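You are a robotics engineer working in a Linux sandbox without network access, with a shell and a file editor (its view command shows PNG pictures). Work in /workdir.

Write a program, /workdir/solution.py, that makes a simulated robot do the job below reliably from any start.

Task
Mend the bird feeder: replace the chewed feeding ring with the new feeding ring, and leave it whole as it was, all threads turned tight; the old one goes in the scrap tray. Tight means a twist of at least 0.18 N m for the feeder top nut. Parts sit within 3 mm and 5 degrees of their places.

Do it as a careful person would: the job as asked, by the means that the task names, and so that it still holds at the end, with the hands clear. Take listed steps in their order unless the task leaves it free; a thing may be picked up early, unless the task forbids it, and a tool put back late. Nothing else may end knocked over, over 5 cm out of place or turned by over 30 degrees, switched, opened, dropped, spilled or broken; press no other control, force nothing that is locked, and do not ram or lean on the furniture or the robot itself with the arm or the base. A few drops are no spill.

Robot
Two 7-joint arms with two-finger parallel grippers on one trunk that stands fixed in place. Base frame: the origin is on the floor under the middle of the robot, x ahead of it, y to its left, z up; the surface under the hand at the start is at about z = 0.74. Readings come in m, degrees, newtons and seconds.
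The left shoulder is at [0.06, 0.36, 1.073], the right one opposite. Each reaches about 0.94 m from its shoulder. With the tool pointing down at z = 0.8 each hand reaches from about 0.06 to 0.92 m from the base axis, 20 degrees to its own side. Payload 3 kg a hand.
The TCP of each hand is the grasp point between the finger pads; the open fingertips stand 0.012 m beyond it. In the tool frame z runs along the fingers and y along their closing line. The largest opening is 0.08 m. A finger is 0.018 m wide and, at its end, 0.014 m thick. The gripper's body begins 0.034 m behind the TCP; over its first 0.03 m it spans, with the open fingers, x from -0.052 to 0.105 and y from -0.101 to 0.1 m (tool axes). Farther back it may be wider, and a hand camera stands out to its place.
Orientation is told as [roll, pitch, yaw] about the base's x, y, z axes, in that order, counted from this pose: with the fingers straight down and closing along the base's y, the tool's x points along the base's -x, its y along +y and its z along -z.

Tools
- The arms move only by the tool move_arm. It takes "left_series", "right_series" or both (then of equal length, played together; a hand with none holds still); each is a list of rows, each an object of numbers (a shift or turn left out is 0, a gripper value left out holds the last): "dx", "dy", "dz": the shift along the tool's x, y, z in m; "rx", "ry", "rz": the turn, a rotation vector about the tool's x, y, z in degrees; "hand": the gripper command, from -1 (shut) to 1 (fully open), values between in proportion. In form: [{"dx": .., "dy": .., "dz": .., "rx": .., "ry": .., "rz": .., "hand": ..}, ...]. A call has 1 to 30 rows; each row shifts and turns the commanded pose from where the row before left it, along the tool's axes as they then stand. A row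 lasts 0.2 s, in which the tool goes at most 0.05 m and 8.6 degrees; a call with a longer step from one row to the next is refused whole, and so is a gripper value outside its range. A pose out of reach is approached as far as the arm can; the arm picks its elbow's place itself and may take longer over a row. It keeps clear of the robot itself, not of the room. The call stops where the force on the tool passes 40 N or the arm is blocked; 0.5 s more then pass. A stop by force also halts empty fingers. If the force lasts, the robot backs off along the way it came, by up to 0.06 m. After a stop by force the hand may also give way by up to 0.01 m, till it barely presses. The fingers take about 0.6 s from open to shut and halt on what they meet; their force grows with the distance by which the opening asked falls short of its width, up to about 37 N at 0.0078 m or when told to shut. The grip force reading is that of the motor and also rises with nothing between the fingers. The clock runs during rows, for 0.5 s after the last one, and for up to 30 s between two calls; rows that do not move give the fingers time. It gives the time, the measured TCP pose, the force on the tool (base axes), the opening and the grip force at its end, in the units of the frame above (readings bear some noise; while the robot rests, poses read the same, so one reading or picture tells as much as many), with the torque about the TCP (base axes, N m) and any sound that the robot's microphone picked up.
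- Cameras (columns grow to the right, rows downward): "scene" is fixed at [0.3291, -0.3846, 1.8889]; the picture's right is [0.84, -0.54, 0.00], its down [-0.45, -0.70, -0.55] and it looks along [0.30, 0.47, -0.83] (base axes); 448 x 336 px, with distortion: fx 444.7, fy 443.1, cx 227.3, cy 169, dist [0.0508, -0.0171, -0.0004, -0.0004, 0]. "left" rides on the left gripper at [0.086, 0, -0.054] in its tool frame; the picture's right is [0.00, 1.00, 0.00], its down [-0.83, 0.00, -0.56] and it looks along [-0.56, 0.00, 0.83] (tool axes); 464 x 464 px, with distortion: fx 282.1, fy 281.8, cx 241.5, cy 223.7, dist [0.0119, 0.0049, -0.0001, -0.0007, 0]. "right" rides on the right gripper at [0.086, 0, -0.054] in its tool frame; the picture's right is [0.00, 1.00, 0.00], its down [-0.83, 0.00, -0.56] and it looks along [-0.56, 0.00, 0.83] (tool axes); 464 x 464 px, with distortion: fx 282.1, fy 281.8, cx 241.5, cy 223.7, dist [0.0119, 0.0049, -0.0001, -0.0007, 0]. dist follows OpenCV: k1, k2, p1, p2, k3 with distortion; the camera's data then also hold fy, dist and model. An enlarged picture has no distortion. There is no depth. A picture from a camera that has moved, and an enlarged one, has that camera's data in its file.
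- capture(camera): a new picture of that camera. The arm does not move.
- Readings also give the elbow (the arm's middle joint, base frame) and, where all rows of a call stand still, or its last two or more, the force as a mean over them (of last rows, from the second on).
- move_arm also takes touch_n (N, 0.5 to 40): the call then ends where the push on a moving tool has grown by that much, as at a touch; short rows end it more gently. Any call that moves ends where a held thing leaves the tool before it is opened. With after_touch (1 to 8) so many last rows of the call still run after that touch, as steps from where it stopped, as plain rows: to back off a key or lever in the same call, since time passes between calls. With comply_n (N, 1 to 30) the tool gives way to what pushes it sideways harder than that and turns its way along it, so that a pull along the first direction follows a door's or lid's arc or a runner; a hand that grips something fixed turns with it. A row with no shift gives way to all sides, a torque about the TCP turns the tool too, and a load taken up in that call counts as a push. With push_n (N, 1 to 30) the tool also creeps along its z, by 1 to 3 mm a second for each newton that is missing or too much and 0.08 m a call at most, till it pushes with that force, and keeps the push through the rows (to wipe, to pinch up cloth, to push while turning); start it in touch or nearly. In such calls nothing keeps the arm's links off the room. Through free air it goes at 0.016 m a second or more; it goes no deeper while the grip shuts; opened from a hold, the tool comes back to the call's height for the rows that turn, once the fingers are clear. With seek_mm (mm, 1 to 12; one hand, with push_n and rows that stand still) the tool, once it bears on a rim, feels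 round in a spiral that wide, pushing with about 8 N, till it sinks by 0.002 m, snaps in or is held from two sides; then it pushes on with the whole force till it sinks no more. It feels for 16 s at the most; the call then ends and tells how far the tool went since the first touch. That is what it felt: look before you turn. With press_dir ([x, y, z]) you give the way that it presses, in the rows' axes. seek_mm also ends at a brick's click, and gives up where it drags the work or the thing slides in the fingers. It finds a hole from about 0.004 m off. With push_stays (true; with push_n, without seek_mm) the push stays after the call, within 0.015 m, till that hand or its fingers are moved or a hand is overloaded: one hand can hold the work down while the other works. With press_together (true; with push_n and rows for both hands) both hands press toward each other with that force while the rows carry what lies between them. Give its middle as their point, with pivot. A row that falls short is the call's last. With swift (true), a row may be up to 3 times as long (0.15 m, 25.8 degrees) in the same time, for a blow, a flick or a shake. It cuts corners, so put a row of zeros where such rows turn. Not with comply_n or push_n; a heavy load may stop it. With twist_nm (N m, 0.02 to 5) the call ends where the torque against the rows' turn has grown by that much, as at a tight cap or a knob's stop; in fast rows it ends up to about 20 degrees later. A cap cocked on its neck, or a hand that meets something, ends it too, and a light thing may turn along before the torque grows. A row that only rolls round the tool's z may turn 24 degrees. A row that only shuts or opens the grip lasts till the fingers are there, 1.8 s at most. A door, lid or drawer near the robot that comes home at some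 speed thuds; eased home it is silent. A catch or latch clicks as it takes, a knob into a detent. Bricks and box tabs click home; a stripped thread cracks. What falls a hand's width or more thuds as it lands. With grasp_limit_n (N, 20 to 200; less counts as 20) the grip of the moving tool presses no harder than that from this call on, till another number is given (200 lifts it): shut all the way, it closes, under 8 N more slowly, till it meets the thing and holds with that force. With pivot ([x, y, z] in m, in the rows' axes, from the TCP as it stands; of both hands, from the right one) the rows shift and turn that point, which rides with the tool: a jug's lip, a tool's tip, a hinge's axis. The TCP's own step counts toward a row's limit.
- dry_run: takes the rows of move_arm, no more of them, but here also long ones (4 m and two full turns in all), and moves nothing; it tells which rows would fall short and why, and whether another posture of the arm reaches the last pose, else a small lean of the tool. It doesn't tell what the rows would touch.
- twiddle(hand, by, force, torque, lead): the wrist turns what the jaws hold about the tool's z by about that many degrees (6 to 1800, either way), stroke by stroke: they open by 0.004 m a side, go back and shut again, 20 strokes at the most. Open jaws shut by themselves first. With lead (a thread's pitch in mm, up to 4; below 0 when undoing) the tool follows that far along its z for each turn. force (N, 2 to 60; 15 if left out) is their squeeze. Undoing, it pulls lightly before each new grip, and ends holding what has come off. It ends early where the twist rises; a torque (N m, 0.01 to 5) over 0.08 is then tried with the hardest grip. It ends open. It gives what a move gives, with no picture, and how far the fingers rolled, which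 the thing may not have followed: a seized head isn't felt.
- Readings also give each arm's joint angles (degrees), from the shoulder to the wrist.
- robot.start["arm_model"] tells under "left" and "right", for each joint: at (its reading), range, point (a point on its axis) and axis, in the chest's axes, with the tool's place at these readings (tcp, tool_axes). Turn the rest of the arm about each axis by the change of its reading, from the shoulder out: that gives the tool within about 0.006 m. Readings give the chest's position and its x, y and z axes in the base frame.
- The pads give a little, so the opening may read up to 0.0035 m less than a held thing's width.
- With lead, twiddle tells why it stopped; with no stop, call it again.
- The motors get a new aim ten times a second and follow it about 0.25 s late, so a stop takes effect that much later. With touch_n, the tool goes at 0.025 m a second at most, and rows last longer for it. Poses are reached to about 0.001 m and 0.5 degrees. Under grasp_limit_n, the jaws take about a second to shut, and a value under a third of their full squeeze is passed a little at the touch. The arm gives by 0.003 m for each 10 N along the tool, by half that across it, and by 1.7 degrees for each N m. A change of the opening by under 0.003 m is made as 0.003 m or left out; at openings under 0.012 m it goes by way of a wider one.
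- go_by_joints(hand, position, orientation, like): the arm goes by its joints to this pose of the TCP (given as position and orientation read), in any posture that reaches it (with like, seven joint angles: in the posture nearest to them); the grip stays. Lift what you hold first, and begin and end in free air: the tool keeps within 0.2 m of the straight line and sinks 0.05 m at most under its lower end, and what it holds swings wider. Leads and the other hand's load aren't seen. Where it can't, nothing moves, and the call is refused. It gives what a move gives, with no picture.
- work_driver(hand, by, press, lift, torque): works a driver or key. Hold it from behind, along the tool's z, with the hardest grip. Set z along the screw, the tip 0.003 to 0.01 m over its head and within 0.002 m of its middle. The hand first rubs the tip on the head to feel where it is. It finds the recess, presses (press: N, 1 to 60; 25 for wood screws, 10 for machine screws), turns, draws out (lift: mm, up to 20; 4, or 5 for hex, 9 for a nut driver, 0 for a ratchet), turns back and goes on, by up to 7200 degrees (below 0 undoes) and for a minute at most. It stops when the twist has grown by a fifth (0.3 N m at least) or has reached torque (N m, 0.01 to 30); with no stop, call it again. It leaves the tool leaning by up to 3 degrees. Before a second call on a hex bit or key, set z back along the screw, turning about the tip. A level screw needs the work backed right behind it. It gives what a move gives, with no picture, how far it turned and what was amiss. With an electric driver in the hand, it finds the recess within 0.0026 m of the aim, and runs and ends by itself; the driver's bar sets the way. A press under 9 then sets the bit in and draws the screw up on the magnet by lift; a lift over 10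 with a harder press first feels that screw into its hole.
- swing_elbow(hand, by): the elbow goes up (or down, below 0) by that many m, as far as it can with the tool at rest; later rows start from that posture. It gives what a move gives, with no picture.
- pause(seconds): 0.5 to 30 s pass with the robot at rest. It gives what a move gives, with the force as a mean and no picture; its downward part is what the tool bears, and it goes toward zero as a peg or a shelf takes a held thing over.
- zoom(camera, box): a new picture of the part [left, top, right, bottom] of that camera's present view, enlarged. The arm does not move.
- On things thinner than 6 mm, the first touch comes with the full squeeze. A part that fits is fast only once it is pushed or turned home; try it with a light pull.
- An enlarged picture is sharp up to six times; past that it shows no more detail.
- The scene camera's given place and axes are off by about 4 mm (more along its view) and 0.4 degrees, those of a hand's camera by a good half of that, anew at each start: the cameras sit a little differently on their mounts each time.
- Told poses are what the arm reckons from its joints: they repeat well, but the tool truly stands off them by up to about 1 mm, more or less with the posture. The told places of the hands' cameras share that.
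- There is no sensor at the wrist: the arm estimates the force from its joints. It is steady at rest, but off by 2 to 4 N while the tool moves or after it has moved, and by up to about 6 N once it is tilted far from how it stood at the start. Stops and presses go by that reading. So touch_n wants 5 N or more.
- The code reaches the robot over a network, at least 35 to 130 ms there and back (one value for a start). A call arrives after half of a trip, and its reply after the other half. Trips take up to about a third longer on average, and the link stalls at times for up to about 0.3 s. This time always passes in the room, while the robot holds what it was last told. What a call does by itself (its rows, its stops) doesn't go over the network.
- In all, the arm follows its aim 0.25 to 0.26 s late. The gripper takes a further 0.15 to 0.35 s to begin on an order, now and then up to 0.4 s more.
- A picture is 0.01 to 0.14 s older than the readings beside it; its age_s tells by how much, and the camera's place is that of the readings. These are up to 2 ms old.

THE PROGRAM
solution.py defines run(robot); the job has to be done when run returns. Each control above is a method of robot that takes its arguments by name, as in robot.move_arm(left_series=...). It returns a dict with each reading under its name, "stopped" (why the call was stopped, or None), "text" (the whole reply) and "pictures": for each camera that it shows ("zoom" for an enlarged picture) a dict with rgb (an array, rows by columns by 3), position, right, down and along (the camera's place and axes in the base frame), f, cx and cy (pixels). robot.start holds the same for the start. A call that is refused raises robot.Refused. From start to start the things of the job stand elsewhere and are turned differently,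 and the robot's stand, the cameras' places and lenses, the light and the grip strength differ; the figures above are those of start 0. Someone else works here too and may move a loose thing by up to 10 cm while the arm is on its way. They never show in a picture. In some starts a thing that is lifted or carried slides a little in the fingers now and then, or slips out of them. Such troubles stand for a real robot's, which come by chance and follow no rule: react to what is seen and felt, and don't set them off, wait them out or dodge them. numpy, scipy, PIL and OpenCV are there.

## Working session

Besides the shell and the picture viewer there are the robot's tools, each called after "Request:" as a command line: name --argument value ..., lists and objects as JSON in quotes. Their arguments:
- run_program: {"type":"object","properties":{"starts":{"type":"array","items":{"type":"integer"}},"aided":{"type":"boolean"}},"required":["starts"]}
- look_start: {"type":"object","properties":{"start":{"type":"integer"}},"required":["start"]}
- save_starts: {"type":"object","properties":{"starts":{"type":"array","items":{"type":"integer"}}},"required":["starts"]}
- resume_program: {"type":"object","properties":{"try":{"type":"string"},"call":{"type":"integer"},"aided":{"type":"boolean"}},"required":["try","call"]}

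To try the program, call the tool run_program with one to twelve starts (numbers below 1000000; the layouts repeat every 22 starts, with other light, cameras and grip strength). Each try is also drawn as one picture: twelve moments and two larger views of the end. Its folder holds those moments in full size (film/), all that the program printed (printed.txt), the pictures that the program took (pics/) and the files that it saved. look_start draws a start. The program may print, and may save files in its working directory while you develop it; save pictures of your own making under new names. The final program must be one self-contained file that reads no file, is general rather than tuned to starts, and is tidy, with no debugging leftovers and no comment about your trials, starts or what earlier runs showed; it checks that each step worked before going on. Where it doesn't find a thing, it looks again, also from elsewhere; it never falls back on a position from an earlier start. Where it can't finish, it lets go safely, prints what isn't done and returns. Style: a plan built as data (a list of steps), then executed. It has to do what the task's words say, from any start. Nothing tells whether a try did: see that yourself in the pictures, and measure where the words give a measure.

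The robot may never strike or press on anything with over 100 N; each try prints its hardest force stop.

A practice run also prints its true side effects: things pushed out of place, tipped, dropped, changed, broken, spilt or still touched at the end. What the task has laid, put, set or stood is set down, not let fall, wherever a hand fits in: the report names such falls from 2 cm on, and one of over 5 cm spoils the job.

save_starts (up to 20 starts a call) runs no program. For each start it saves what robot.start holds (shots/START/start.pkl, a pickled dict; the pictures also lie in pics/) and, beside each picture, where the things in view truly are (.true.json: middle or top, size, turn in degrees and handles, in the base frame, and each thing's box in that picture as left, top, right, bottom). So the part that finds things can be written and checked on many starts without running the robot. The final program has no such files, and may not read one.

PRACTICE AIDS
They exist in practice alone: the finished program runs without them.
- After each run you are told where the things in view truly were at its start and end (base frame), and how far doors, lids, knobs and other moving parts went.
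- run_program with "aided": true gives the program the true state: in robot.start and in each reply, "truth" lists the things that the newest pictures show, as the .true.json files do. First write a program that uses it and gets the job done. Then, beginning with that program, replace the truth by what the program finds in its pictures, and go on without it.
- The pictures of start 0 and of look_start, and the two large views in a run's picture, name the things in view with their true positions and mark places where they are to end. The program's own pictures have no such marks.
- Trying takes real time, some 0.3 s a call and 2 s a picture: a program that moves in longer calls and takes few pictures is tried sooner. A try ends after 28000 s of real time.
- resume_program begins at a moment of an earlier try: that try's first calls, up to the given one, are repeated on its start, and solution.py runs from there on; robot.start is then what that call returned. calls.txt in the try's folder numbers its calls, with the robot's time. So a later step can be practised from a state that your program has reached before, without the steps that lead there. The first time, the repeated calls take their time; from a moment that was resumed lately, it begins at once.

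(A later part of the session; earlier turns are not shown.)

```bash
        guesses = [Pose(spot, spin(UP * yaw)) for spot in spots[:4 if name == 'tray' else None] for yaw in yaws]
        return locate(view, self.group(name), guesses, self.things(self.members(name)), 0.05, STANDING, True)

    def survey(self):
        """Find the feeder, the new ring and the tray, and map the table."""
        views = []
        for hand in self.hands:
            hand.go(hand.stance.shifted(UP * max(0, self.level + 0.3 - hand.pose.p[2])))
        for hand in self.hands[::-1]:
            self.clear_for(hand)
            views += [self.lookout(hand, *spot) for spot in LOOKOUTS]
        self.rest(self.hands[0])
        views.append(self.scene())
        for name in ('dish', 'new ring', 'tray'):
            found = [p for p in (self.spot_in(view, name) for view in views) if p]
            if not found:
                raise Trouble(f'the {name} is nowhere to be seen')
            votes = [sum(np.linalg.norm(p.p - q.p) < 0.02 for q in found) for p in found]
            self.note(name, found[int(np.argmax(votes))])
            NOTE('found', self, name, len(found), max(votes))
        self.table = Table(self.level, views[:-1], self.things(), self.at['dish'].p)
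        NOTE('map', self)
        self.hands.sort(key=lambda h: -h.side * (self.at['dish'].p[1] + self.at['new ring'].p[1]))

    def search(self, hand, name):
        """Find a thing that is not where it was: from here, then from the lookouts, then from the scene camera."""
        def views():
            yield hand.look()
            for other in sorted(self.hands, key=lambda h: (bool(h.part), -h.side * self.at[name].p[1])):
                if not other.part:
                    self.clear_for(other)
                    for spot in sorted(LOOKOUTS, key=lambda s: np.hypot(*(self.at[name].p[:2] - [s[0] + 0.1, s[1] * other.side]))):
                        yield self.lookout(other, *spot)
                self.rest(other)
            yield self.scene()
        for view in views():
            pose = self.spot_in(view, name)
            if pose:
                self.note(name, pose)
                NOTE('found', self, name, 1, 1)
                return
        raise Trouble(f'the {name} is nowhere to be seen')

    def close_up(self, hand, name, radius=0.008):
        """Measure a thing where it is thought to be. Gives how far off it was, or None if it is not there."""
        guess, group = self.at[name], self.group(name)
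        view = hand.look(np.vstack([pose.out(shape.skin(0.01)) for shape, pose in placed(group, guess)]))
        pose = locate(view, group, [guess], self.things(self.members(name)), radius, CLOSE_UP)
        NOTE('seen', self, name, pose)
        return self.note(name, pose) if pose else None

    def inspect(self, hand):
        """Measure how the part sits in the fingers. Gives its pose."""
        name, guess = hand.part, hand.pose.carry(hand.held)
        view = hand.look(np.vstack([guess.out(SHAPES[name].skin(0.01)) - UP * sag for sag in (0, 0.005)]))
        for sags, tilts in (((-0.002, 0, 0.002, 0.005), (0,)), (np.arange(-0.006, 0.02, 0.003), (-16, -8, 0, 8, 16))):
            guesses = [hand.pose.carry(Pose(np.zeros(3), spin([0, np.radians(tilt), 0]))).carry(hand.held)
                       .shifted(-UP * sag) for sag in sags for tilt in tilts]
            pose = locate(view, self.group(name), guesses, self.things([name]), 0.004, IN_HAND)
            NOTE('held', self, hand, pose)
            if pose:
                hand.held = hand.pose.inverse().carry(pose)
                return pose
        raise Trouble(f'the {name} does not show between the fingers')

    def calibrate(self):
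        """Learn how the working hand's camera really sits, by seeing the roof from several sides."""
        hand, roof = self.hands[0], self.group('roof')
        self.clear_for(hand)
        views, seen = [], []
        for yaw, tilt, height in ((-100, 0, 0.26), (-10, 0, 0.22), (75, 0, 0.22), (110, 50, 0.25)):
            x, y, _ = self.at['dish'].p
            stance = plain(x, y, self.level + height, yaw * hand.side, tilt)
            self.travel(hand, stance.shifted(-stance.pose.axis * [0.08, 0.08, 0]))
            views.append(hand.look(self.at['roof'].out(around(0.085, 0.01, np.arange(12) * np.pi / 6))))
            seen.append(locate(views[-1], roof, [self.at['roof']], self.things(['roof']), 0.015, STANDING))
            if not seen[-1] or np.linalg.norm(seen[-1].p - seen[0].p) > 0.012:
                self.search(hand, 'dish')
                raise Trouble('the feeder is not where it was')
            self.note('dish', seen[-1].shifted(-seen[-1].axis * SEAT['roof']))
        pose = Pose(np.mean([p.p for p in seen], axis=0), seen[-1].R)
        for reach in (0.006, 0.002):
            pose, error = fit(views, roof, pose, self.things(['roof']), STANDING, reach, calibrate=True)
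            self.note('dish', pose.shifted(-pose.axis * SEAT['roof']))
        agreement = [scores(v, roof, pose, self.things(['roof']), np.zeros((1, 3)), 0.0006)[0][0] for v in views]
        NOTE('calibrated', self, error, agreement)
        if min(agreement) < 0.3:
            raise Trouble('the pictures of the feeder do not agree')
        hand.mount_error = error
        self.level = self.table.level = self.at['dish'].p[2] - 0.075 * np.sin(np.radians(self.at['dish'].lean))

    # -- room to move

    def clearance(self, points, without=()):
        gaps = [shape.distance(pose.into(points)).min() for shape, pose in self.things(without)
                if np.linalg.norm(points[:, :2] - pose.p[:2], axis=1).min() < shape.radius + 0.08]
        return min([0.06, *gaps, self.table.distance(points).min() if self.table else 1])

    def clear_for(self, hand):
        for other in self.hands:
            if other is not hand:
                self.rest(other)

    def travel(self, hand, goal):
        """Go up as far as the things on the way call for, across, and down to the stance."""
        points = hand_points(hand.opening)
        if hand.part:
            points = np.vstack([points, hand.held.out(SHAPES[hand.part].skin(0.015))])
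        way = np.vstack([(lambda p: p.shifted(-UP * p.p[2]).out(points))(hand.aim.toward(goal, k / 14).pose)
                         for k in range(15)])
        height = max(hand.aim.pose.p[2], goal.pose.p[2])
        while height < self.level + 0.3 and self.clearance(way + UP * height, [hand.part]) < 0.025:
            height += 0.01
        corners = [s.shifted(UP * (height - s.pose.p[2])) for s in (hand.aim, goal)]
        corners = [c for c, s in zip(corners, (hand.aim, goal)) if height - s.pose.p[2] > 0.001]
        hand.go(*corners, goal, step=0.035 if hand.part else 0.045)

    def yaws(self, hand, grip):
        return np.arange(80, 150, 10) * hand.side if grip.tilt > 45 else np.arange(-180, 100, 15)

    def approach(self, hands, grips, pose, without, held=None, room=0.006):
        """The best way for one of the hands to hold a part at a pose, or None."""
        options = []
        for hand, grip in itertools.product(hands, grips):
            points = hand_points(grip.width + 0.014 if held else 0.08)
            for yaw in self.yaws(hand, grip):
                stance = grip.stance(pose, yaw, held)
                cloud = stance.pose.out(points)
                gap = min(self.clearance(c, without) for c in (cloud, grip.standoff(stance).pose.out(points)))
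                liked = 110 * hand.side if grip.tilt > 45 else 0
                if gap >= room and cloud[:, 2].min() > self.level + 0.001:
                    merit = min(gap, 0.03) - 0.0001 * abs(yaw - liked) - 0.01 * (grips.index(grip) + hands.index(hand))
                    options.append(Approach(merit, hand, grip, stance))
        for option in sorted(options, key=lambda o: -o.merit):
            hand, stance = option.hand, option.stance
            reach = hand.arm.reach(stance)
            if (reach and reach[0] > 8 and reach[1][:, 2].min() > self.level + 0.015
                    and self.clearance(reach[1], [hand.part]) > 0.005
                    and hand.arm.reach(stance.shifted(UP * (0.2 if option.grip.tilt > 45 else 0.1)))):
                return option
        return None

    def lanes(self, name):
        """The room that the hand will need for the two rings, as points."""
        lanes = [np.array([[0, 0, 9.0]])]
        for ring, pose, without in (('old ring', self.seat('old ring'), self.stack),
                                    ('new ring', self.at.get('new ring'), ['new ring'])):
            if pose and 'new ring' not in self.stack and (ring, name) != ('new ring', 'new ring'):
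                way = (self.approach(self.hands[:1], [GRIPS[ring]], pose, [*without, name]) or
                       self.approach(self.hands[:1], RING_FROM_ABOVE, pose, [*self.stack[2:], ring, name]))
                if way:
                    lanes += [s.pose.out(hand_points(0.08)) for s in (way.stance, way.grip.standoff(way.stance))]
        return np.vstack(lanes)

    def parking(self, hand, name, grip, near, taker=None, avoid=()):
        """A free spot on the table, near a point, where the hand can put a part and it can be taken again."""
        shape, lanes = SHAPES[name], self.lanes(name)
        spots = self.table.spots * [1, 1, 0] + UP * self.level
        room = self.table.room(spots) - shape.radius
        for thing, pose in self.things([name]):
            room = np.minimum(room, np.linalg.norm((spots - pose.p)[:, :2], axis=1) - thing.radius - shape.radius)
        for spot in avoid:
            room = np.minimum(room, np.linalg.norm(spots - spot, axis=1) - 0.05)
        cost = np.linalg.norm((spots - near)[:, :2], axis=1) - 2 * np.minimum(room, 0.06)
        for margin in (0.025, 0.012):
            for spot in spots[room > margin][np.argsort(cost[room > margin])][:600]:
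                pose = upright(*spot)
                if shape.distance(pose.into(lanes)).min() < margin or not hand.arm.may_reach(spot):
                    continue
                if taker and not taker[0].arm.may_reach(spot):
                    continue
                if (self.approach([hand], [grip], pose, [name], room=margin) and
                        (not taker or self.approach([taker[0]], taker[1], pose, [name], room=margin))):
                    return pose
        raise Trouble(f'there is no free spot for the {name}')


E
python - <<'E'
s=open('/workdir/dev/src/40_arms.py').read()
s=s.replace('''    def reach(self, stance):''','''    def may_reach(self, point):
        """A quick test that a point on the table lies comfortably within the arm's range."""
        return 0.38 < np.linalg.norm((point - self.points[0])[:2]) < 0.73

    def reach(self, stance):''')
open('/workdir/dev/src/40_arms.py','w').write(s)
E
cat > src/60_job.py <<'E'
# ---------------------------------------------------------------- the work

PITCH, THREAD = 0.00125, 0.007   # the nut's rise in a turn, and from its seat to where it comes free
TWIST = 0.36                     # N m; well over the 0.18 asked for, as the wrist's reading is rough
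# Where to try next, from the spot that was measured, when a part does not go in.
SEEK = [np.zeros(3)] * 2 + list(around(0.0012, 0.0, np.arange(5) * 0.8 * np.pi))


class Job(Bench):
    """The steps of the job. Each one starts from whatever state the bench is in, so it can be tried again."""

    # -- taking and putting down

    def come_to(self, name, grips, hands):
        """Bring an open hand round a part. Gives the approach taken."""
        for _ in range(5):
            mounted = name in self.stack
            way = self.approach(hands, grips, self.at[name], self.stack if mounted else [name], room=0.003)
            if not way:
                raise Trouble(f'no hand can get at the {name}')
            hand, standoff = way.hand, way.grip.standoff(way.stance)
            self.clear_for(hand)
            if hand.opening < 0.078:
                hand.open()
            if mounted and not self.check_feeder(hand, standoff):
                continue
            self.travel(hand, way.grip.standoff(way.grip.stance(self.at[name], way.stance.yaw)))
            moved = self.close_up(hand, name)
            if moved is None:
                self.search(hand, 'dish' if mounted else name)
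            elif moved < 0.012:
                stance = way.grip.stance(self.at[name], way.stance.yaw)
                near = stance.toward(hand.aim, 0.5)
                hand.go(near, step=0.015)
                if not hand.go(hand.corrected(stance), step=0.005, touch_n=9):
                    return way._replace(stance=stance)
                if np.linalg.norm(hand.pose.p - stance.pose.p) < 0.003:
                    return way._replace(stance=stance)
                hand.go(standoff, step=0.015)
        raise Trouble(f'the hand did not get to the {name}')

    def check_feeder(self, hand, stance):
        """Look at the feeder from over a stance. False if it had been moved."""
        self.travel(hand, stance.shifted(UP * max(0, self.level + 0.23 - stance.pose.p[2])))
        moved = self.close_up(hand, 'dish', 0.015)
        if moved is None:
            self.search(hand, 'dish')
        return moved is not None and moved < 0.015

    def take(self, name, grips=None, hands=None):
        """Pick a part up, off the rod if it is on it. Gives the hand."""
        for hand in self.hands:
            if hand.part == name:
                return hand
        way = self.come_to(name, grips or [GRIPS[name]], hands or self.hands[:1])
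        way.hand.shut(name, way.grip)
        if not self.lift(way.hand):
            raise Trouble(f'the {name} does not come away')
        return way.hand

    def lift(self, hand):
        """Raise the part just gripped until it is free. False, with the part back down, if it holds on."""
        name, start = hand.part, hand.aim
        mounted = name in self.stack
        axis = self.at['dish'].axis if mounted else UP
        if hand.go(start.shifted(axis * 0.012), step=0.003, touch_n=6):
            hand.go(hand.corrected(start), step=0.003)
            return False
        if mounted:
            self.stack.remove(name)
            hand.go(start.shifted(axis * (SEAT['tip'] + 0.018 - SEAT[name])), step=0.012)
        self.inspect(hand)
        return True

    def lower(self, hand, goal, force=6, past=0.004):
        """Lower the part toward a pose until it touches. Gives how far over that pose it stands."""
        stance = hand.grip.stance(goal, hand.aim.yaw, hand.held)
        if (hand.pose.p - stance.pose.p) @ goal.axis > 0.012:
            touched = hand.go(hand.corrected(stance.shifted(goal.axis * 0.008)), step=0.005, touch_n=force + 2)
        else:
            touched = False
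        if not touched:
            hand.go(hand.aim.shifted(goal.axis * ((stance.pose.p - hand.pose.p) @ goal.axis - past)),
                    step=0.002, touch_n=force)
        over = goal.into(hand.pose.carry(hand.held).p)[2]
        NOTE('lowered', self, hand, goal, over)
        return over if abs(over) < 0.0015 else goal.into(self.inspect(hand).p)[2]

    def let_go(self, hand):
        """Open the fingers, draw back, and see where the part has stayed."""
        name, grip = hand.part, hand.grip
        self.note(name, hand.pose.carry(hand.held))
        hand.open(grip.width + 0.014)
        hand.go(grip.standoff(hand.aim), step=0.015)
        hand.open()
        if self.close_up(hand, name) is None:
            self.search(hand, name)
        return self.at[name]

    def set_down(self, hand, pose, without=()):
        """Carry the part to a pose on the table or in the tray and release it. False if something is in the way."""
        way = self.approach([hand], [hand.grip], pose, [hand.part, *without], hand.held, 0.002)
        if not way:
            return False
        self.travel(hand, way.stance.shifted(UP * 0.03))
        self.inspect(hand)
        if self.lower(hand, pose) > 0.005:
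            hand.go(hand.aim.shifted(UP * 0.04), step=0.015)
            return False
        self.let_go(hand)
        return True

    def park(self, name, grips=None, near=None, taker=None):
        """Stand a part on a free spot of the table."""
        hand, tried = self.take(name, grips), []
        near = self.at['dish'].p - [0.08, 0, 0] if near is None else near
        for _ in range(3):
            spot = self.parking(hand, name, hand.grip, near, taker, tried)
            NOTE('spot', self, name, spot)
            if self.set_down(hand, spot):
                return
            tried.append(spot.p)
        raise Trouble(f'the {name} could not be set down')

    # -- the rings

    def ready_new_ring(self):
        """Move the new ring to where it can be held from the side, unless it stands so already."""
        name, hand = 'new ring', self.hands[0]
        if hand.part == name or not self.approach([hand], [GRIPS[name]], self.at[name], [name], room=0.01):
            self.park(name, RING_FROM_ABOVE, self.at['dish'].p + [0, 0.15 * hand.side, 0], (hand, [GRIPS[name]]))

    def tray_hand(self):
        return min(self.hands, key=lambda h: np.linalg.norm(self.at['tray'].p - h.arm.points[0]))

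    def take_old_ring_off(self):
        """Stand the old ring where the hand nearest to the tray can take it from above."""
        self.park('old ring', near=(self.at['dish'].p + self.at['tray'].p) / 2,
                  taker=(self.tray_hand(), RING_FROM_ABOVE[:1]))

    def in_tray(self):
        place = self.at['tray'].into(self.at['old ring'].p)
        return bool(np.all(np.abs(place[:2]) < Tray.half[:2] - 0.02) and place[2] < Tray.floor + 0.006)

    def scrap_old_ring(self):
        hand = self.take('old ring', RING_FROM_ABOVE, [self.tray_hand()])
        for _ in range(4):
            tray = self.at['tray']
            yaw = (np.degrees(np.arctan2(tray.R[1, 0], tray.R[0, 0])) + 200) % 180 - 110
            self.travel(hand, hand.grip.stance(upright(*tray.out([0, 0, 0.12])), yaw, hand.held)
                        .shifted(-tool_axes(yaw)[:, 0] * 0.05))
            moved = self.close_up(hand, 'tray', 0.015)
            if moved is None:
                self.search(hand, 'tray')
            elif moved < 0.015:
                floor = upright(*self.at['tray'].p[:2], self.level + Tray.floor)
                self.travel(hand, hand.grip.stance(floor, yaw, hand.held).shifted(UP * 0.05))
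                self.inspect(hand)
                if self.lower(hand, floor, past=0.008) < 0.008:
                    self.let_go(hand)
                    break
        if hand.part or not self.in_tray():
            raise Trouble('the old ring is not in the tray')
        self.rest(hand)

    # -- building up

    def aim_at_rod(self, hand, yaw):
        """Hold the part over the feeder and measure the rod's tip. Gives the pose that the part is to take."""
        name = hand.part
        for _ in range(4):
            tip = self.seat('tip')
            stance = hand.grip.stance(tip.shifted(tip.axis * 0.025), yaw, hand.held)
            self.travel(hand, stance.shifted(-stance.pose.R[:, 0] * (0.08 if hand.grip.tilt < 45 else 0)))
            self.inspect(hand)
            view = hand.look(tip.out(around(0.035 if hand.grip.tilt < 45 else 0.025, 0.0, np.arange(8) * np.pi / 4)))
            others = self.things(['rod'])
            rough = locate(view, [(SHAPES['tip'], 0.0)], [tip], others, 0.012, (0.002, 0.0005, 0.01, 1))
            NOTE('seen', self, 'tip', rough)
            if rough:
                self.note('dish', self.at['dish'].shifted((rough.p - tip.p) * [1, 1, 0]))
                goal = self.seat(name)
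                if name == 'tube':
                    ring = locate(view, self.group('new ring'), [self.seat('new ring')], self.things(['new ring']),
                                  0.002, (0.001, 0.0005, 0.01, 1))
                    NOTE('seen', self, 'new ring', ring)
                    if ring:
                        goal = goal.shifted((ring.p - self.seat('new ring').p) * [1, 1, 0])
                return goal
            self.search(hand, 'dish')
        raise Trouble('the rod does not show')

    def thread_on(self, hand, yaw, height=0.0):
        """Put the part over the rod and down to that height over its seat."""
        name = hand.part
        for attempt, offset in enumerate(SEEK):
            if attempt % 3 != 2 and (attempt < 2 or self.over_rod(hand)):
                goal = self.aim_at_rod(hand, yaw)
            aim = goal.shifted(offset + goal.axis * height)
            catch = {'tube': 0.008, 'new ring': 0.008}.get(name, SEAT['tip'] + 0.002 - SEAT[name] - height)
            ready = hand.grip.stance(aim.shifted(aim.axis * (catch + 0.005)), yaw, hand.held)
            if self.over_rod(hand):
                hand.go(ready.shifted(aim.axis * ((hand.pose.p - ready.pose.p) @ aim.axis)), step=0.02)
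                if hand.go(hand.corrected(ready.shifted(aim.axis * 0.006)), step=0.005, touch_n=9):
                    hand.go(hand.aim.shifted(UP * 0.01), step=0.005)
            hand.settle(ready, 0.0004)
            over = self.lower(hand, aim, 7)
            if over < 0.0028:
                return
            hand.go(hand.aim.shifted(aim.axis * max(0.006, catch + 0.005 - over)), step=0.005)
            if attempt % 3 == 0:
                hand.go(hand.grip.stance(self.seat('tip').shifted(UP * 0.025), yaw, hand.held), step=0.012)
        raise Trouble(f'the {name} does not go onto the rod')

    def over_rod(self, hand):
        return self.seat('tip').into(hand.pose.carry(hand.held).p)[2] > 0.004

    def check_seated(self, name, height=0.0):
        place = self.seat(name).into(self.at[name].p)
        askew = np.degrees(np.arccos(min(1, self.at[name].axis @ self.at['dish'].axis)))
        NOTE('seated', self, name, place, askew)
        if np.linalg.norm(place - UP * height) > 0.0026 or askew > 3:
            raise Trouble(f'the {name} does not sit in its place')

    def mount(self, name):
        """Put a part in its place on the feeder."""
        hand = self.take(name)
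        way = self.approach([hand], [hand.grip], self.seat(name), [*self.stack, name], hand.held, 0.002)
        if not way:
            raise Trouble(f'the hand has no room to put the {name} on')
        self.thread_on(hand, way.stance.yaw)
        self.stack.append(name)
        self.let_go(hand)
        self.check_seated(name)

    # -- the nut

    def stroke_range(self, hand):
        """The longest run of yaws through which the hand can turn the nut."""
        points, best, run = hand_points(0.04), [], []
        for yaw in range(-240, 150, 10):
            stance = GRIPS['nut'].stance(self.seat('nut'), yaw)
            reach = hand.arm.reach(stance)
            free = reach and reach[0] > 8 and self.clearance(stance.pose.out(points), [*self.stack, 'nut']) > 0.005
            run = run + [yaw] if free else []
            best = max(best, run, key=len)
        if len(best) < 8:
            raise Trouble('the hand has no room to turn the nut')
        return best[0], best[-1]

    def nut_gap(self, hand):
        """Measure, with the fingers open round it, how far the nut stands over the roof."""
        nut = self.at['nut']
        view = hand.look(nut.out(np.vstack([around(0.034, z, np.arange(8) * np.pi / 4) for z in (-0.02, 0.02)])))
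        for name, lifts in (('roof', [0]), ('nut', np.arange(-0.003, 0.0031, 0.001))):
            guesses = [self.at[name].shifted(UP * lift) for lift in lifts]
            pose = locate(view, self.group(name), guesses, self.things([name]), 0.005, (0.002, 0.002, 0.5, 1))
            NOTE('seen', self, name, pose)
            if not pose:
                raise Trouble('the nut is not between the fingers')
            if name == 'roof':
                self.note('dish', self.at['dish'].shifted((pose.p - self.at['roof'].p) * [1, 1, 0]))
            self.at[name] = Pose(pose.p, self.at['dish'].R)
        gap = self.at['roof'].into(self.at['nut'].p)[2] - SHAPES['roof'].height
        NOTE('gap', self, gap)
        return gap

    def new_grip(self, hand, yaw, measure):
        """Let go of the nut, turn back to a yaw and grip it again. Gives its gap if that is to be measured."""
        hand.open(0.042)
        hand.roll_to(yaw)
        gap = self.nut_gap(hand) if measure else None
        hand.settle(GRIPS['nut'].stance(self.at['nut'], yaw), 0.0007)
        hand.shut('nut', GRIPS['nut'])
        return gap

    def turn_nut(self, hand, yaw, **options):
        start = hand.aim.yaw
        stopped = hand.roll_to(yaw, (yaw - start) / 360 * PITCH, **options)
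        self.at['nut'] = self.at['nut'].shifted(self.at['dish'].axis * (hand.stance.yaw - start) / 360 * PITCH)
        return stopped

    def unscrew(self):
        hand = self.hands[0]
        if 'nut' not in self.stack:
            return
        self.come_to('nut', [GRIPS['nut']], [hand])
        low, high = self.stroke_range(hand)
        for stroke in range(int(2 * THREAD / PITCH * 360 / (high - low))):
            gap = self.new_grip(hand, low, stroke % 3 == 0)
            if gap is not None and gap < 0.001:
                self.turn_nut(hand, low + 40, turn=8, push_n=12)
                self.turn_nut(hand, high, push_n=4)
            else:
                self.turn_nut(hand, high)
            if self.seat('nut').into(self.at['nut'].p)[2] > THREAD + 0.0003 and self.lift(hand):
                return
        raise Trouble('the nut does not come off')

    def screw_on(self):
        hand = self.hands[0]
        low, high = self.stroke_range(hand)
        if 'nut' in self.stack:
            self.come_to('nut', [GRIPS['nut']], [hand])
        else:
            self.take('nut')
            self.thread_on(hand, 0, THREAD)
            self.stack.append('nut')
            self.at['nut'] = hand.pose.carry(hand.held)
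            self.turn_nut(hand, low, turn=12, push_n=5)
        idle = [hand.torque[2]]
        for stroke in range(int(2 * THREAD / PITCH * 360 / (high - low))):
            guess = self.seat('nut').into(self.at['nut'].p)[2]
            gap = self.new_grip(hand, high, stroke % 3 == 0 or guess < 0.0025)
            free_run = ((guess if gap is None else gap) - 0.0005) / PITCH * 360
            if free_run > 20:
                self.turn_nut(hand, max(low, high - free_run), push_n=5)
                idle.append(hand.torque[2])
            if self.tighten(hand, low, np.median(idle)):
                hand.open(0.042)
                gap = self.nut_gap(hand)
                hand.go(hand.aim.shifted(UP * 0.07), step=0.015)
                if gap > 0.001:
                    raise Trouble('the nut binds before it is down')
                return
        raise Trouble('the nut does not get tight')

    def tighten(self, hand, low, idle):
        """Turn on slowly, pressing the feeder down so that it stays put. True once the nut is tight."""
        while hand.aim.yaw > low + 45:
            if self.turn_nut(hand, max(low + 35, hand.aim.yaw - 140), turn=5, push_n=13, twist_nm=0.25):
                twists = [hand.torque[2] - idle]
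                while twists[-1] < TWIST and len(twists) < 7:
                    self.turn_nut(hand, hand.aim.yaw - 5, turn=3, push_n=13)
                    twists.append(hand.torque[2] - idle)
                NOTE('twists', twists)
                if twists[-1] >= TWIST or np.median(twists[-5:]) > 0.7 * TWIST:
                    return True
        return False

    # -- the end

    def check_whole(self):
        """See that the feeder stands whole, and draw the hands back."""
        hand = self.hands[0]
        if not self.check_feeder(hand, plain(*(self.at['dish'].p + [-0.08, 0, 0.25]))):
            raise Trouble('the feeder is not where it was')
        for name in ('roof', 'nut'):
            self.check_seated(name)
        for hand in self.hands:
            self.rest(hand)

    def recover(self, trouble):
        """Get back to a state from which the step can start over."""
        for hand in self.hands:
            if isinstance(trouble, Dropped) and hand.part:
                name = hand.part
                self.at[name] = hand.pose.carry(hand.held)
                hand.open()
                hand.go(hand.aim.shifted(UP * 0.05))
                self.search(hand, name)
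            elif hand.part in self.stack or (not hand.part and hand.opening < 0.078):
                hand.open()
                hand.go(hand.aim.shifted(UP * 0.06), step=0.015)

    def give_up(self):
        """Put down whatever is held, and draw the hands back."""
        for hand in self.hands:
            try:
                if hand.part and hand.part not in self.stack:
                    self.park(hand.part)
                hand.open()
                self.rest(hand)
            except (Trouble, self.robot.Refused) as trouble:
                print(f'The {hand.name} hand could not be drawn back: {trouble}.')


PLAN = [
    ('find the things', Job.survey),
    ('check the camera on the feeder', Job.calibrate),
    ('unscrew the nut', Job.unscrew),
    ('put the nut aside', Job.park, 'nut'),
    ('take the roof off', Job.park, 'roof'),
    ('take the collar off', Job.park, 'collar'),
    ('get the new ring ready', Job.ready_new_ring),
    ('take the tube off', Job.park, 'tube'),
    ('take the chewed ring off', Job.take_old_ring_off),
    ('put the chewed ring in the scrap tray', Job.scrap_old_ring),
    ('put the new ring on', Job.mount, 'new ring'),
    ('put the tube on', Job.mount, 'tube'),
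    ('put the collar on', Job.mount, 'collar'),
    ('put the roof on', Job.mount, 'roof'),
    ('screw the nut on tight', Job.screw_on),
    ('check the feeder', Job.check_whole),
]
TRIES = 4


def perform(job, step, arguments):
    """Do a step, starting it over after trouble. Gives the last trouble, or None if it worked."""
    trouble = None
    for _ in range(TRIES):
        try:
            if trouble:
                job.recover(trouble)
            step(job, *arguments)
            return None
        except (Trouble, job.robot.Refused) as error:
            trouble = error
            print(f'Trouble: {trouble}.')
    return trouble


def run(robot):
    job = Job(robot)
    for index, (title, step, *arguments) in enumerate(PLAN):
        NOTE('step', job, title)
        if perform(job, step, arguments):
            job.give_up()
            print('Not done: ' + '; '.join(title for title, *_ in PLAN[index:]) + '.')
            return
    print('The feeder is mended and the chewed ring is in the scrap tray.')
E
cat > dbg.py <<'E'


# ======== dev only
import time, pickle, traceback
np.set_printoptions(precision=4, suppress=True, linewidth=220)
TRUE = {'dish':'bird feeder dish','old ring':'chewed feeding ring','new ring':'new feeding ring','tube':'seed tube','collar':'tube collar','roof':'feeder roof','nut':'feeder top nut','tray':'scrap tray'}
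MID = {'dish':.0806,'old ring':.018,'new ring':.018,'tube':.04,'collar':.009,'roof':.022,'nut':.012,'tray':.015}
class Spy:
    def __init__(s, robot): s.r=robot; s.start=robot.start; s.Refused=robot.Refused; s.truth={}; s.n=0; s.t=0; s.fresh=set()
    def __getattr__(s, k):
        def f(**kw):
            r=getattr(s.r,k)(**kw); s.n+=1; s.t=r.get('clock',s.t)
            if r.get('pictures'): s.fresh={t['name'] for t in r.get('truth') or []}
            for t in r.get('truth') or []: s.truth[t['name']]=t
            return r
        return f
SPY=None; LAST=[]; SHEET=[]
def say(*a): print('[%d %.0fs]'%(SPY.n,SPY.t),*a)
def err(name,pose):
    n='dish' if name=='tip' else name; t=SPY.truth.get(TRUE[n])
    if not t or not pose: return ''
    c=pose.out(UP*(MID[n]-(SEAT['tip'] if name=='tip' else 0)))
    return 'err %s tilt %s yaw %s%s'%(np.round((c-t['centre'])*1000,1),t.get('tilt'),t['yaw'],'' if TRUE[n] in SPY.fresh else ' (stale)')
def keep(name,pose):
    sc=' '.join('%.2f/%.2f'%l[4:] for l in LAST)
    if LAST:
        view,group,p,others,e,c=next((l for l in LAST if l[2] is pose),LAST[0])
        im=np.ascontiguousarray(view.rgb.astype(np.uint8))
        for u in view.pixels(view.outline(placed(group,p),others)[0]): cv2.circle(im,tuple(np.clip(np.round(u),-999,999).astype(int).tolist()),1,(0,255,255) if pose else (255,0,255),-1)
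        cv2.putText(im,'%d %s %.2f/%.2f'%(SPY.n,name,e,c),(4,22),0,0.75,(255,255,0),2); SHEET.append(cv2.resize(im,(310,310),interpolation=cv2.INTER_AREA))
    LAST.clear(); return sc
def flush():
    for k in range(0,len(SHEET),30):
        ims=SHEET[k:k+30]; ims=ims+[ims[0]*0]*(-len(ims)%6)
        cv2.imwrite('fits%d.jpg'%(k//30),np.vstack([np.hstack(ims[i:i+6]) for i in range(0,len(ims),6)])[...,::-1])
def snapshot(job):
    return dict(n=SPY.n,at={k:(v.p.tolist(),v.R.tolist()) for k,v in job.at.items()},stack=list(job.stack),level=job.level,table=job.table and dict(job.table.__dict__),
        hands=[dict(name=h.name,part=h.part,grip=h.grip and tuple(h.grip),held=h.held and tuple(h.held),me=h.mount_error and tuple(h.mount_error),yaw=h.aim.yaw) for h in job.hands])
SNAPS={}
def NOTE(kind,*a):
    if kind=='locate': LAST.append(a)
    elif kind=='move':
        h,r,o=a
        if VERBOSE or r['stopped'] or o or np.linalg.norm(h.aim.pose.p-h.pose.p)>0.003:
            say('  mv',h.name[0],h.pose.p,'yaw %.0f'%h.stance.yaw,'d',np.round((h.pose.p-h.aim.pose.p)*1000,1),'F',h.force,'T',h.torque,'w',h.opening,o or '',(r['stopped'] or '')[:110])
    elif kind=='found': j,n=a[:2]; keep(n,None); say('found',n,j.at[n].p,'lean %.1f'%j.at[n].lean,a[2:],err(n,j.at[n]))
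    elif kind=='seen': j,n,p=a; say(' seen',n,p and p.p,p and 'lean %.1f'%p.lean,keep(n,p),err(n,p))
    elif kind=='held':
        j,h,p=a; d=p and h.pose.carry(h.grip.held)
        say(' held',h.part,p and ('off %s tilt %.1f'%(np.round(d.into(p.p)*1000,1),np.degrees(np.arccos(min(1,d.axis@p.axis))))),keep(h.part,p),err(h.part,p))
    elif kind=='calibrated': j,e,ag=a; LAST.clear(); say('calib',e.p*1000,np.degrees(Rotation.from_matrix(e.R).as_rotvec()),np.round(ag,2),j.at['dish'].p,'lean %.1f'%j.at['dish'].lean,err('dish',j.at['dish']))
    elif kind=='map':
        j=a[0]; t=j.table; im=np.zeros((*t.CELLS,3),np.uint8); im[t.to_edge>0]=(90,160,200); im[t.to_unknown==0]=(0,0,255)
        for s,p in j.things(): cv2.circle(im,tuple(int(v[0]) for v in t.cell(p.p[None])[::-1]),int(s.radius/t.CELL),(255,255,255))
        cv2.imwrite('map.png',im[::-1,::-1])
    elif kind=='lowered': j,h,g,o=a; say(' lowered',h.part,np.round(g.into(h.pose.carry(h.held).p)*1000,1))
    elif kind=='seated': say(' seated',a[1],np.round(a[2]*1000,1),'%.1f'%a[3])
    elif kind=='gap': say(' gap %.2f'%(a[1]*1000))
    elif kind=='spot': say(' spot',a[1],a[2].p)
    elif kind=='step':
        say('STEP',a[1],'cpu %.0f'%time.process_time()); SNAPS[a[1]]=snapshot(a[0]); pickle.dump(SNAPS,open('snaps.pkl','wb'))
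    else: say(kind,*a)
_run=run
def run(robot):
    global SPY
    SPY=Spy(robot)
    try: _run(SPY)
    except Exception: print(traceback.format_exc())
    flush()
VERBOSE=False
E
cat > build.sh <<'E'
#!/bin/bash
# build.sh dev [extra.py] | final
cd /workdir/dev
if [ "$1" = final ]; then cat src/*.py | grep -v "^ *NOTE(" > ../solution.py; else shift; cat src/*.py dbg.py "$@" > ../solution.py; fi
python -m py_compile ../solution.py
E
chmod +x build.sh; echo "del PLAN[2:]" > x1.py; ./build.sh dev x1.py; python t2.py 0 3
```

```text
0 le    5    4  T 0.67/0.82 F     -     0.2s    |   none     T     -     F 0.47/0.00 0.1s    |   none     T     -     F 0.60/0.67 0.2s    |
0 ri   -4    0  T 0.76/0.79 F     -     0.2s    |   none     T     -     F 0.16/1.00 0.1s    |   -3    2  T 0.85/0.94 F     -     0.2s    |
0 sc   -3   11  T 0.40/0.66 F     -     0.1s    |   -0   14  T 0.70/0.71 F     -     0.1s    |   -5   11  T 0.77/0.90 F     -     0.2s    |
1 le    1   -4  T 0.66/0.77 F     -     0.2s    |   -2   -3  T 0.73/0.84 F     -     0.1s    |                                             
1 ri                                                                                             -2    3  T 0.87/1.00 F     -     0.2s    |
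1 sc   -1    2  T 0.66/0.78 F     -     0.2s    |    0    4  T 0.80/0.88 F     -     0.1s    |   -5   16  T 0.71/0.86 F 0.62/0.81 0.2s    |
2 le   -6   -1  T 0.75/0.75 F     -     0.2s    |   -5   -3  T 0.77/0.83 F     -     0.1s    |                                             
2 ri                                                                                             -1    4  T 0.90/0.97 F     -     0.2s    |
2 sc   none     T 0.32/0.29 F 0.15/0.47 0.2s    |   -1  -11  T 0.76/0.84 F     -     0.1s    |   none     T     -     F 0.65/0.45 0.2s    |
```

Request:
run_program --starts '[0,18]' --aided true

```text
start 0: the program ran to its end; ended at 51 s after 30 calls; force stops 0; side effects: none; picture: runs/018_start0/film.png
truly, at the start (base frame, m): bird feeder dish middle [0.716, 0.303, 0.821], turned -157.0 degrees; new feeding ring middle [0.847, 0.286, 0.758], turned -97.0 degrees; seed tube middle [0.716, 0.303, 0.816], turned -157.0 degrees; feeder roof middle [0.716, 0.303, 0.868], turned -157.0 degrees; feeder top nut middle [0.716, 0.303, 0.902], turned -157.0 degrees; chewed feeding ring middle [0.716, 0.303, 0.766], turned -157.0 degrees; feeder scrap top [0.691, 0.009, 0.744], turned 15.0 degrees; scrap tray middle [0.691, 0.009, 0.755], turned 15.0 degrees
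truly, at the end (base frame, m): bird feeder dish middle [0.716, 0.303, 0.821], turned -157.0 degrees; new feeding ring middle [0.847, 0.286, 0.758], turned -97.0 degrees; seed tube middle [0.716, 0.303, 0.816], turned -157.0 degrees; feeder roof middle [0.716, 0.303, 0.868], turned -157.0 degrees; feeder top nut middle [0.716, 0.303, 0.902], turned -157.0 degrees; chewed feeding ring middle [0.716, 0.303, 0.766], turned -157.0 degrees; feeder scrap top [0.691, 0.009, 0.744], turned 15.0 degrees; scrap tray middle [0.691, 0.009, 0.755], turned 15.0 degrees; bird feeder leaflet middle [1.02, 0.114, 0.873], turned -96.0 degrees
[0 0s] STEP find the things cpu 0
[22 25s] found dish [0.7207 0.3069 0.7392] lean 0.0 (6, np.int64(4)) err [ 4.7  3.9 -1.2] tilt 0 yaw -157.0
[22 25s] found new ring [0.8435 0.2889 0.74  ] lean 0.0 (4, np.int64(4)) err [-3.5  2.9 -0. ] tilt 0 yaw -97.0
[22 25s] found tray [0.6879 0.0078 0.7387] lean 0.0 (5, np.int64(5)) err [-3.1 -1.2 -1.3] tilt 0 yaw 15.0 (stale)
[22 25s] STEP check the camera on the feeder cpu 12
[30 51s] calib [-2.0136 -1.0275 -3.9105] [ 0.2184 -0.3636  0.0534] [0.85 0.79 0.89 0.85] [0.7169 0.304  0.7415] lean 0.0 err [0.9 1.  1.1] tilt 0 yaw -157.0
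The feeder is mended and the chewed ring is in the scrap tray.

start 18: the program ran to its end; ended at 52 s after 30 calls; force stops 0; side effects: none; picture: runs/018_start18/film.png
truly, at the start (base frame, m): bird feeder dish middle [0.684, 0.13, 0.821], turned -159.0 degrees; new feeding ring middle [0.85, 0.2, 0.758], turned -112.0 degrees; seed tube middle [0.684, 0.13, 0.816], turned -159.0 degrees; feeder roof middle [0.684, 0.13, 0.868], turned -159.0 degrees; feeder top nut middle [0.684, 0.13, 0.902], turned -159.0 degrees; chewed feeding ring middle [0.684, 0.13, 0.766], turned -159.0 degrees; feeder scrap top [0.75, -0.18, 0.744], turned -90.0 degrees; scrap tray middle [0.75, -0.18, 0.755], turned -90.0 degrees
truly, at the end (base frame, m): bird feeder dish middle [0.684, 0.13, 0.821], turned -159.0 degrees; new feeding ring middle [0.85, 0.2, 0.758], turned -112.0 degrees; seed tube middle [0.684, 0.13, 0.816], turned -159.0 degrees; feeder roof middle [0.684, 0.13, 0.868], turned -159.0 degrees; feeder top nut middle [0.684, 0.13, 0.902], turned -159.0 degrees; chewed feeding ring middle [0.684, 0.13, 0.766], turned -159.0 degrees; feeder scrap top [0.75, -0.18, 0.744], turned -90.0 degrees; bird feeder leaflet middle [1.027, 0.099, 0.873], turned -97.0 degrees
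[0 0s] STEP find the things cpu 0
[22 26s] found dish [0.6725 0.1233 0.7396] lean 0.0 (6, np.int64(6)) err [-11.5  -6.7  -0.8] tilt 0 yaw -159.0
[22 26s] found new ring [0.8485 0.1962 0.7386] lean 1.8 (6, np.int64(6)) err [-1.1 -3.5 -1.4] tilt 0 yaw -112.0
[22 26s] found tray [ 0.748  -0.1841  0.7391] lean 1.6 (5, np.int64(5)) err [-1.7 -4.3 -0.9] tilt 0 yaw -90.0 (stale)
[22 26s] STEP check the camera on the feeder cpu 12
[30 52s] calib [-0.1769  0.4496  0.9287] [ 0.0812 -0.0016 -0.1624] [0.86 0.86 0.86 0.89] [0.6828 0.1304 0.74  ] lean 0.0 err [-1.2  0.4 -0.4] tilt 0 yaw -159.0
The feeder is mended and the chewed ring is in the scrap tray.
```

```bash
cd /workdir/dev; wc -l src/*.py dbg.py build.sh; cat build.sh; cat src/10_head.py src/20_shapes.py
```

```text
   72 src/10_head.py
  116 src/20_shapes.py
  237 src/30_vision.py
   44 src/35_table.py
  231 src/40_arms.py
  257 src/50_bench.py
  422 src/60_job.py
   70 dbg.py
    5 build.sh
 1454 total
#!/bin/bash
# build.sh dev [extra.py] | final
cd /workdir/dev
if [ "$1" = final ]; then cat src/*.py | grep -v "^ *NOTE(" > ../solution.py; else shift; cat src/*.py dbg.py "$@" > ../solution.py; fi
python -m py_compile ../solution.py
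"""Mend the bird feeder: strip it, swap the feeding ring, build it up again and tighten the nut."""
import itertools
from collections import namedtuple

import cv2
import numpy as np
from scipy.spatial.transform import Rotation

UP = np.array([0.0, 0.0, 1.0])
FINGERS_DOWN = np.diag([-1.0, 1.0, -1.0])


class Trouble(Exception):
    """A step did not work out."""


# ---------------------------------------------------------------- geometry

class Pose(namedtuple('Pose', 'p R')):
    """A rigid frame: its origin and its axes (as columns)."""

    def out(self, points):
        return np.asarray(points) @ self.R.T + self.p

    def into(self, points):
        return (np.asarray(points) - self.p) @ self.R

    def carry(self, other):
        return Pose(self.out(other.p), self.R @ other.R)

    def inverse(self):
        return Pose(-self.p @ self.R, self.R.T)

    def shifted(self, by):
        return Pose(self.p + by, self.R)

    @property
    def axis(self):
        return self.R[:, 2]

    @property
    def lean(self):
        return np.degrees(np.arccos(np.clip(self.axis[2], -1, 1)))


def spin(vector):
    return Rotation.from_rotvec(vector).as_matrix()


def upright(x, y, z):
    return Pose(np.array([x, y, z], float), np.eye(3))


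def unit(v):
    return v / (np.linalg.norm(v, axis=-1, keepdims=True) + 1e-12)


def around(radius, height, angles):
    return np.stack(np.broadcast_arrays(radius * np.cos(angles), radius * np.sin(angles), height), -1)


def lattice(*axes):
    return np.stack(np.meshgrid(*axes, indexing='ij'), -1).reshape(-1, len(axes))


def disc(radius, step):
    """Level offsets within a radius."""
    line = np.arange(-round(radius / step), round(radius / step) + 1) * step
    points = lattice(line, line, [0.0])
    return points[np.linalg.norm(points, axis=1) <= radius + 1e-9]


# ---------------------------------------------------------------- the things

class Turned:
    """A solid of revolution, given by its half section as (radius, height) corners in mm.

    The first `rims` corners show as edges in a picture.
    """
    GRAIN = 0.00025
    least_edges = 0.33

    def __init__(self, colour, rims, section, clear=False):
        self.colour, self.rims, self.clear = colour, rims, clear
        self.section = np.array(section) / 1000
        self.radius, self.height = self.section.max(0)
        body = np.zeros((int(self.height / self.GRAIN) + 4, int(self.radius / self.GRAIN) + 4), np.uint8)
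        cv2.fillPoly(body, [np.round(self.section / self.GRAIN + [0, 1]).astype(np.int32)], 1)
        self.core = cv2.erode(body, np.ones((5, 5), np.uint8))
        self.sides = list(zip(self.section, np.roll(self.section, -1, axis=0)))

    def blocks(self, points):
        """Which points lie inside the opaque material."""
        row = np.clip(points[..., 2] / self.GRAIN + 1.5, 0, self.core.shape[0] - 1).astype(int)
        col = np.clip(np.hypot(points[..., 0], points[..., 1]) / self.GRAIN + 0.5, 0, self.core.shape[1] - 1).astype(int)
        return (self.core[row, col] > 0) & (not self.clear)

    def distance(self, points):
        """How far points are from the solid, with its hollows taken as filled."""
        here = np.column_stack([np.hypot(points[:, 0], points[:, 1]), points[:, 2]])
        gap = np.full(len(here), np.inf)
        for a, b in self.sides:
            near = a + np.clip((here - a) @ (b - a) / ((b - a) @ (b - a)), 0, 1)[:, None] * (b - a)
            gap = np.minimum(gap, np.linalg.norm(np.maximum(here - near, 0), axis=1))
        return np.maximum(gap, -here[:, 1])

    def edges(self, eye):
        """Points on the rims, and on the outline as seen from the eye, with their tangents."""
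        points, tangents = [], []
        for r, z in self.section[:self.rims]:
            angles = np.linspace(0, 2 * np.pi, int(np.clip(r * 1800, 24, 90)), endpoint=False)
            points.append(around(r, z, angles))
            tangents.append(around(1.0, 0.0, angles + np.pi / 2))
        for (r0, z0), (r1, z1) in self.sides[:self.rims - 1]:
            if z1 - z0 < 0.005:
                continue
            graze = (r0 + (r1 - r0) * (eye[2] - z0) / (z1 - z0)) / (np.hypot(*eye[:2]) + 1e-9)
            for side in (-1, 1) if abs(graze) < 0.9 else ():
                angle = np.arctan2(eye[1], eye[0]) + side * np.arccos(graze)
                a, b = around(r0, z0, angle), around(r1, z1, angle)
                share = np.linspace(0.1, 0.9, int(np.clip((z1 - z0) * 400, 4, 14)))[:, None]
                points.append(a + share * (b - a))
                tangents.append(np.tile(unit(b - a), (len(share), 1)))
        return np.vstack(points), np.vstack(tangents)

    def skin(self, pitch):
        """Points all over the surface, about a pitch apart."""
        points = []
        for a, b in self.sides:
            count = max(1, round(np.linalg.norm(b - a) / pitch))
            for r, z in a + (np.arange(count)[:, None] + 0.5) / count * (b - a):
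                points.append(around(r, z, np.linspace(0, 2 * np.pi, int(2 * np.pi * r / pitch) + 3)[1:]))
        return np.vstack(points)


class Tray:
    """The scrap tray: a shallow box with its long side along x."""
    colour, clear, radius, height, floor = 'steel', False, 0.085, 0.03, 0.004
    least_edges = 0.7
    half = np.array([0.064, 0.054, 0.0])

    def blocks(self, points):
        return np.zeros(points.shape[:-1], bool)

    def distance(self, points):
        return np.linalg.norm(np.maximum(np.abs(points) - self.half - UP * self.height, 0), axis=1)

    def edges(self, eye):
        run = np.linspace(-0.8, 0.8, 14)
        long, short = lattice(run, [-1, 1], [0]), lattice([-1, 1], run, [0])
        tangents = np.repeat(np.eye(3)[:2], len(long), axis=0)
        return np.vstack([long, short]) * self.half + UP * self.height, tangents

    def skin(self, pitch):
        run = np.linspace(-0.95, 0.95, int(0.13 / pitch) + 2)
        return lattice(run, run, [0]) * self.half + UP * self.height


RING_SECTION = [(28.1, 0), (28.05, 35.9), (25.8, 35.9), (24.6, 28.3), (20.3, 28.3), (20.5, 0)]
SHAPES = {
    'dish': Turned('black', 2, [(77.7, 0), (84.4, 17.6), (81, 17.6), (76, 8), (0, 8), (0, 0)]),
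    'rod': Turned(None, 3, [(4, 0), (4, 151.2), (3, 153.2), (0, 153.2), (0, 0)]),
    'tip': Turned(None, 2, [(4, 0), (3, 2), (0, 2), (0, 0)]),
    'old ring': Turned('pale green', 5, RING_SECTION),
    'new ring': Turned('green', 5, RING_SECTION),
    'tube': Turned(None, 4, [(24.35, 0), (24.35, 80), (21.2, 80), (21.2, 0)], clear=True),
    'collar': Turned('red', 3, [(26.9, 5.9), (26.9, 17.8), (4.4, 17.8), (4.4, 0), (20, 0), (20, 5.9)]),
    'roof': Turned('copper', 6, [(71.1, 0), (71.1, 1.4), (29.4, 24.5), (12.9, 24.5), (12.9, 43.4), (4.4, 43.4),
                                 (4.4, 22), (28, 22), (68, 0)]),
    'nut': Turned('brass', 3, [(13.5, 0), (13.1, 15.5), (10, 20.4), (0, 23), (0, 0)]),
    'tray': Tray(),
}
# Height of each part's foot over the foot of the dish when the feeder is whole.
SEAT = {'dish': 0.0, 'rod': 0.008, 'tip': 0.1592, 'old ring': 0.008, 'new ring': 0.008, 'tube': 0.036,
        'collar': 0.110, 'roof': 0.106, 'nut': 0.150}
# Hue range in degrees, saturation range, brightness range.
COLOURS = {
    'wood': ((15, 70), (0.12, 0.68), (0.16, 1)),
    'black': ((0, 360), (0, 1), (0, 0.38)),
    'steel': ((175, 275), (0.04, 0.55), (0.1, 1)),
    'green': ((85, 175), (0.35, 1), (0.04, 1)),
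    'pale green': ((60, 185), (0.1, 0.75), (0.08, 1)),
    'red': ((330, 378), (0.3, 1), (0.12, 1)),
    'copper': ((3, 42), (0.3, 1), (0.12, 1)),
    'brass': ((20, 75), (0.25, 1), (0.1, 1)),
}
```

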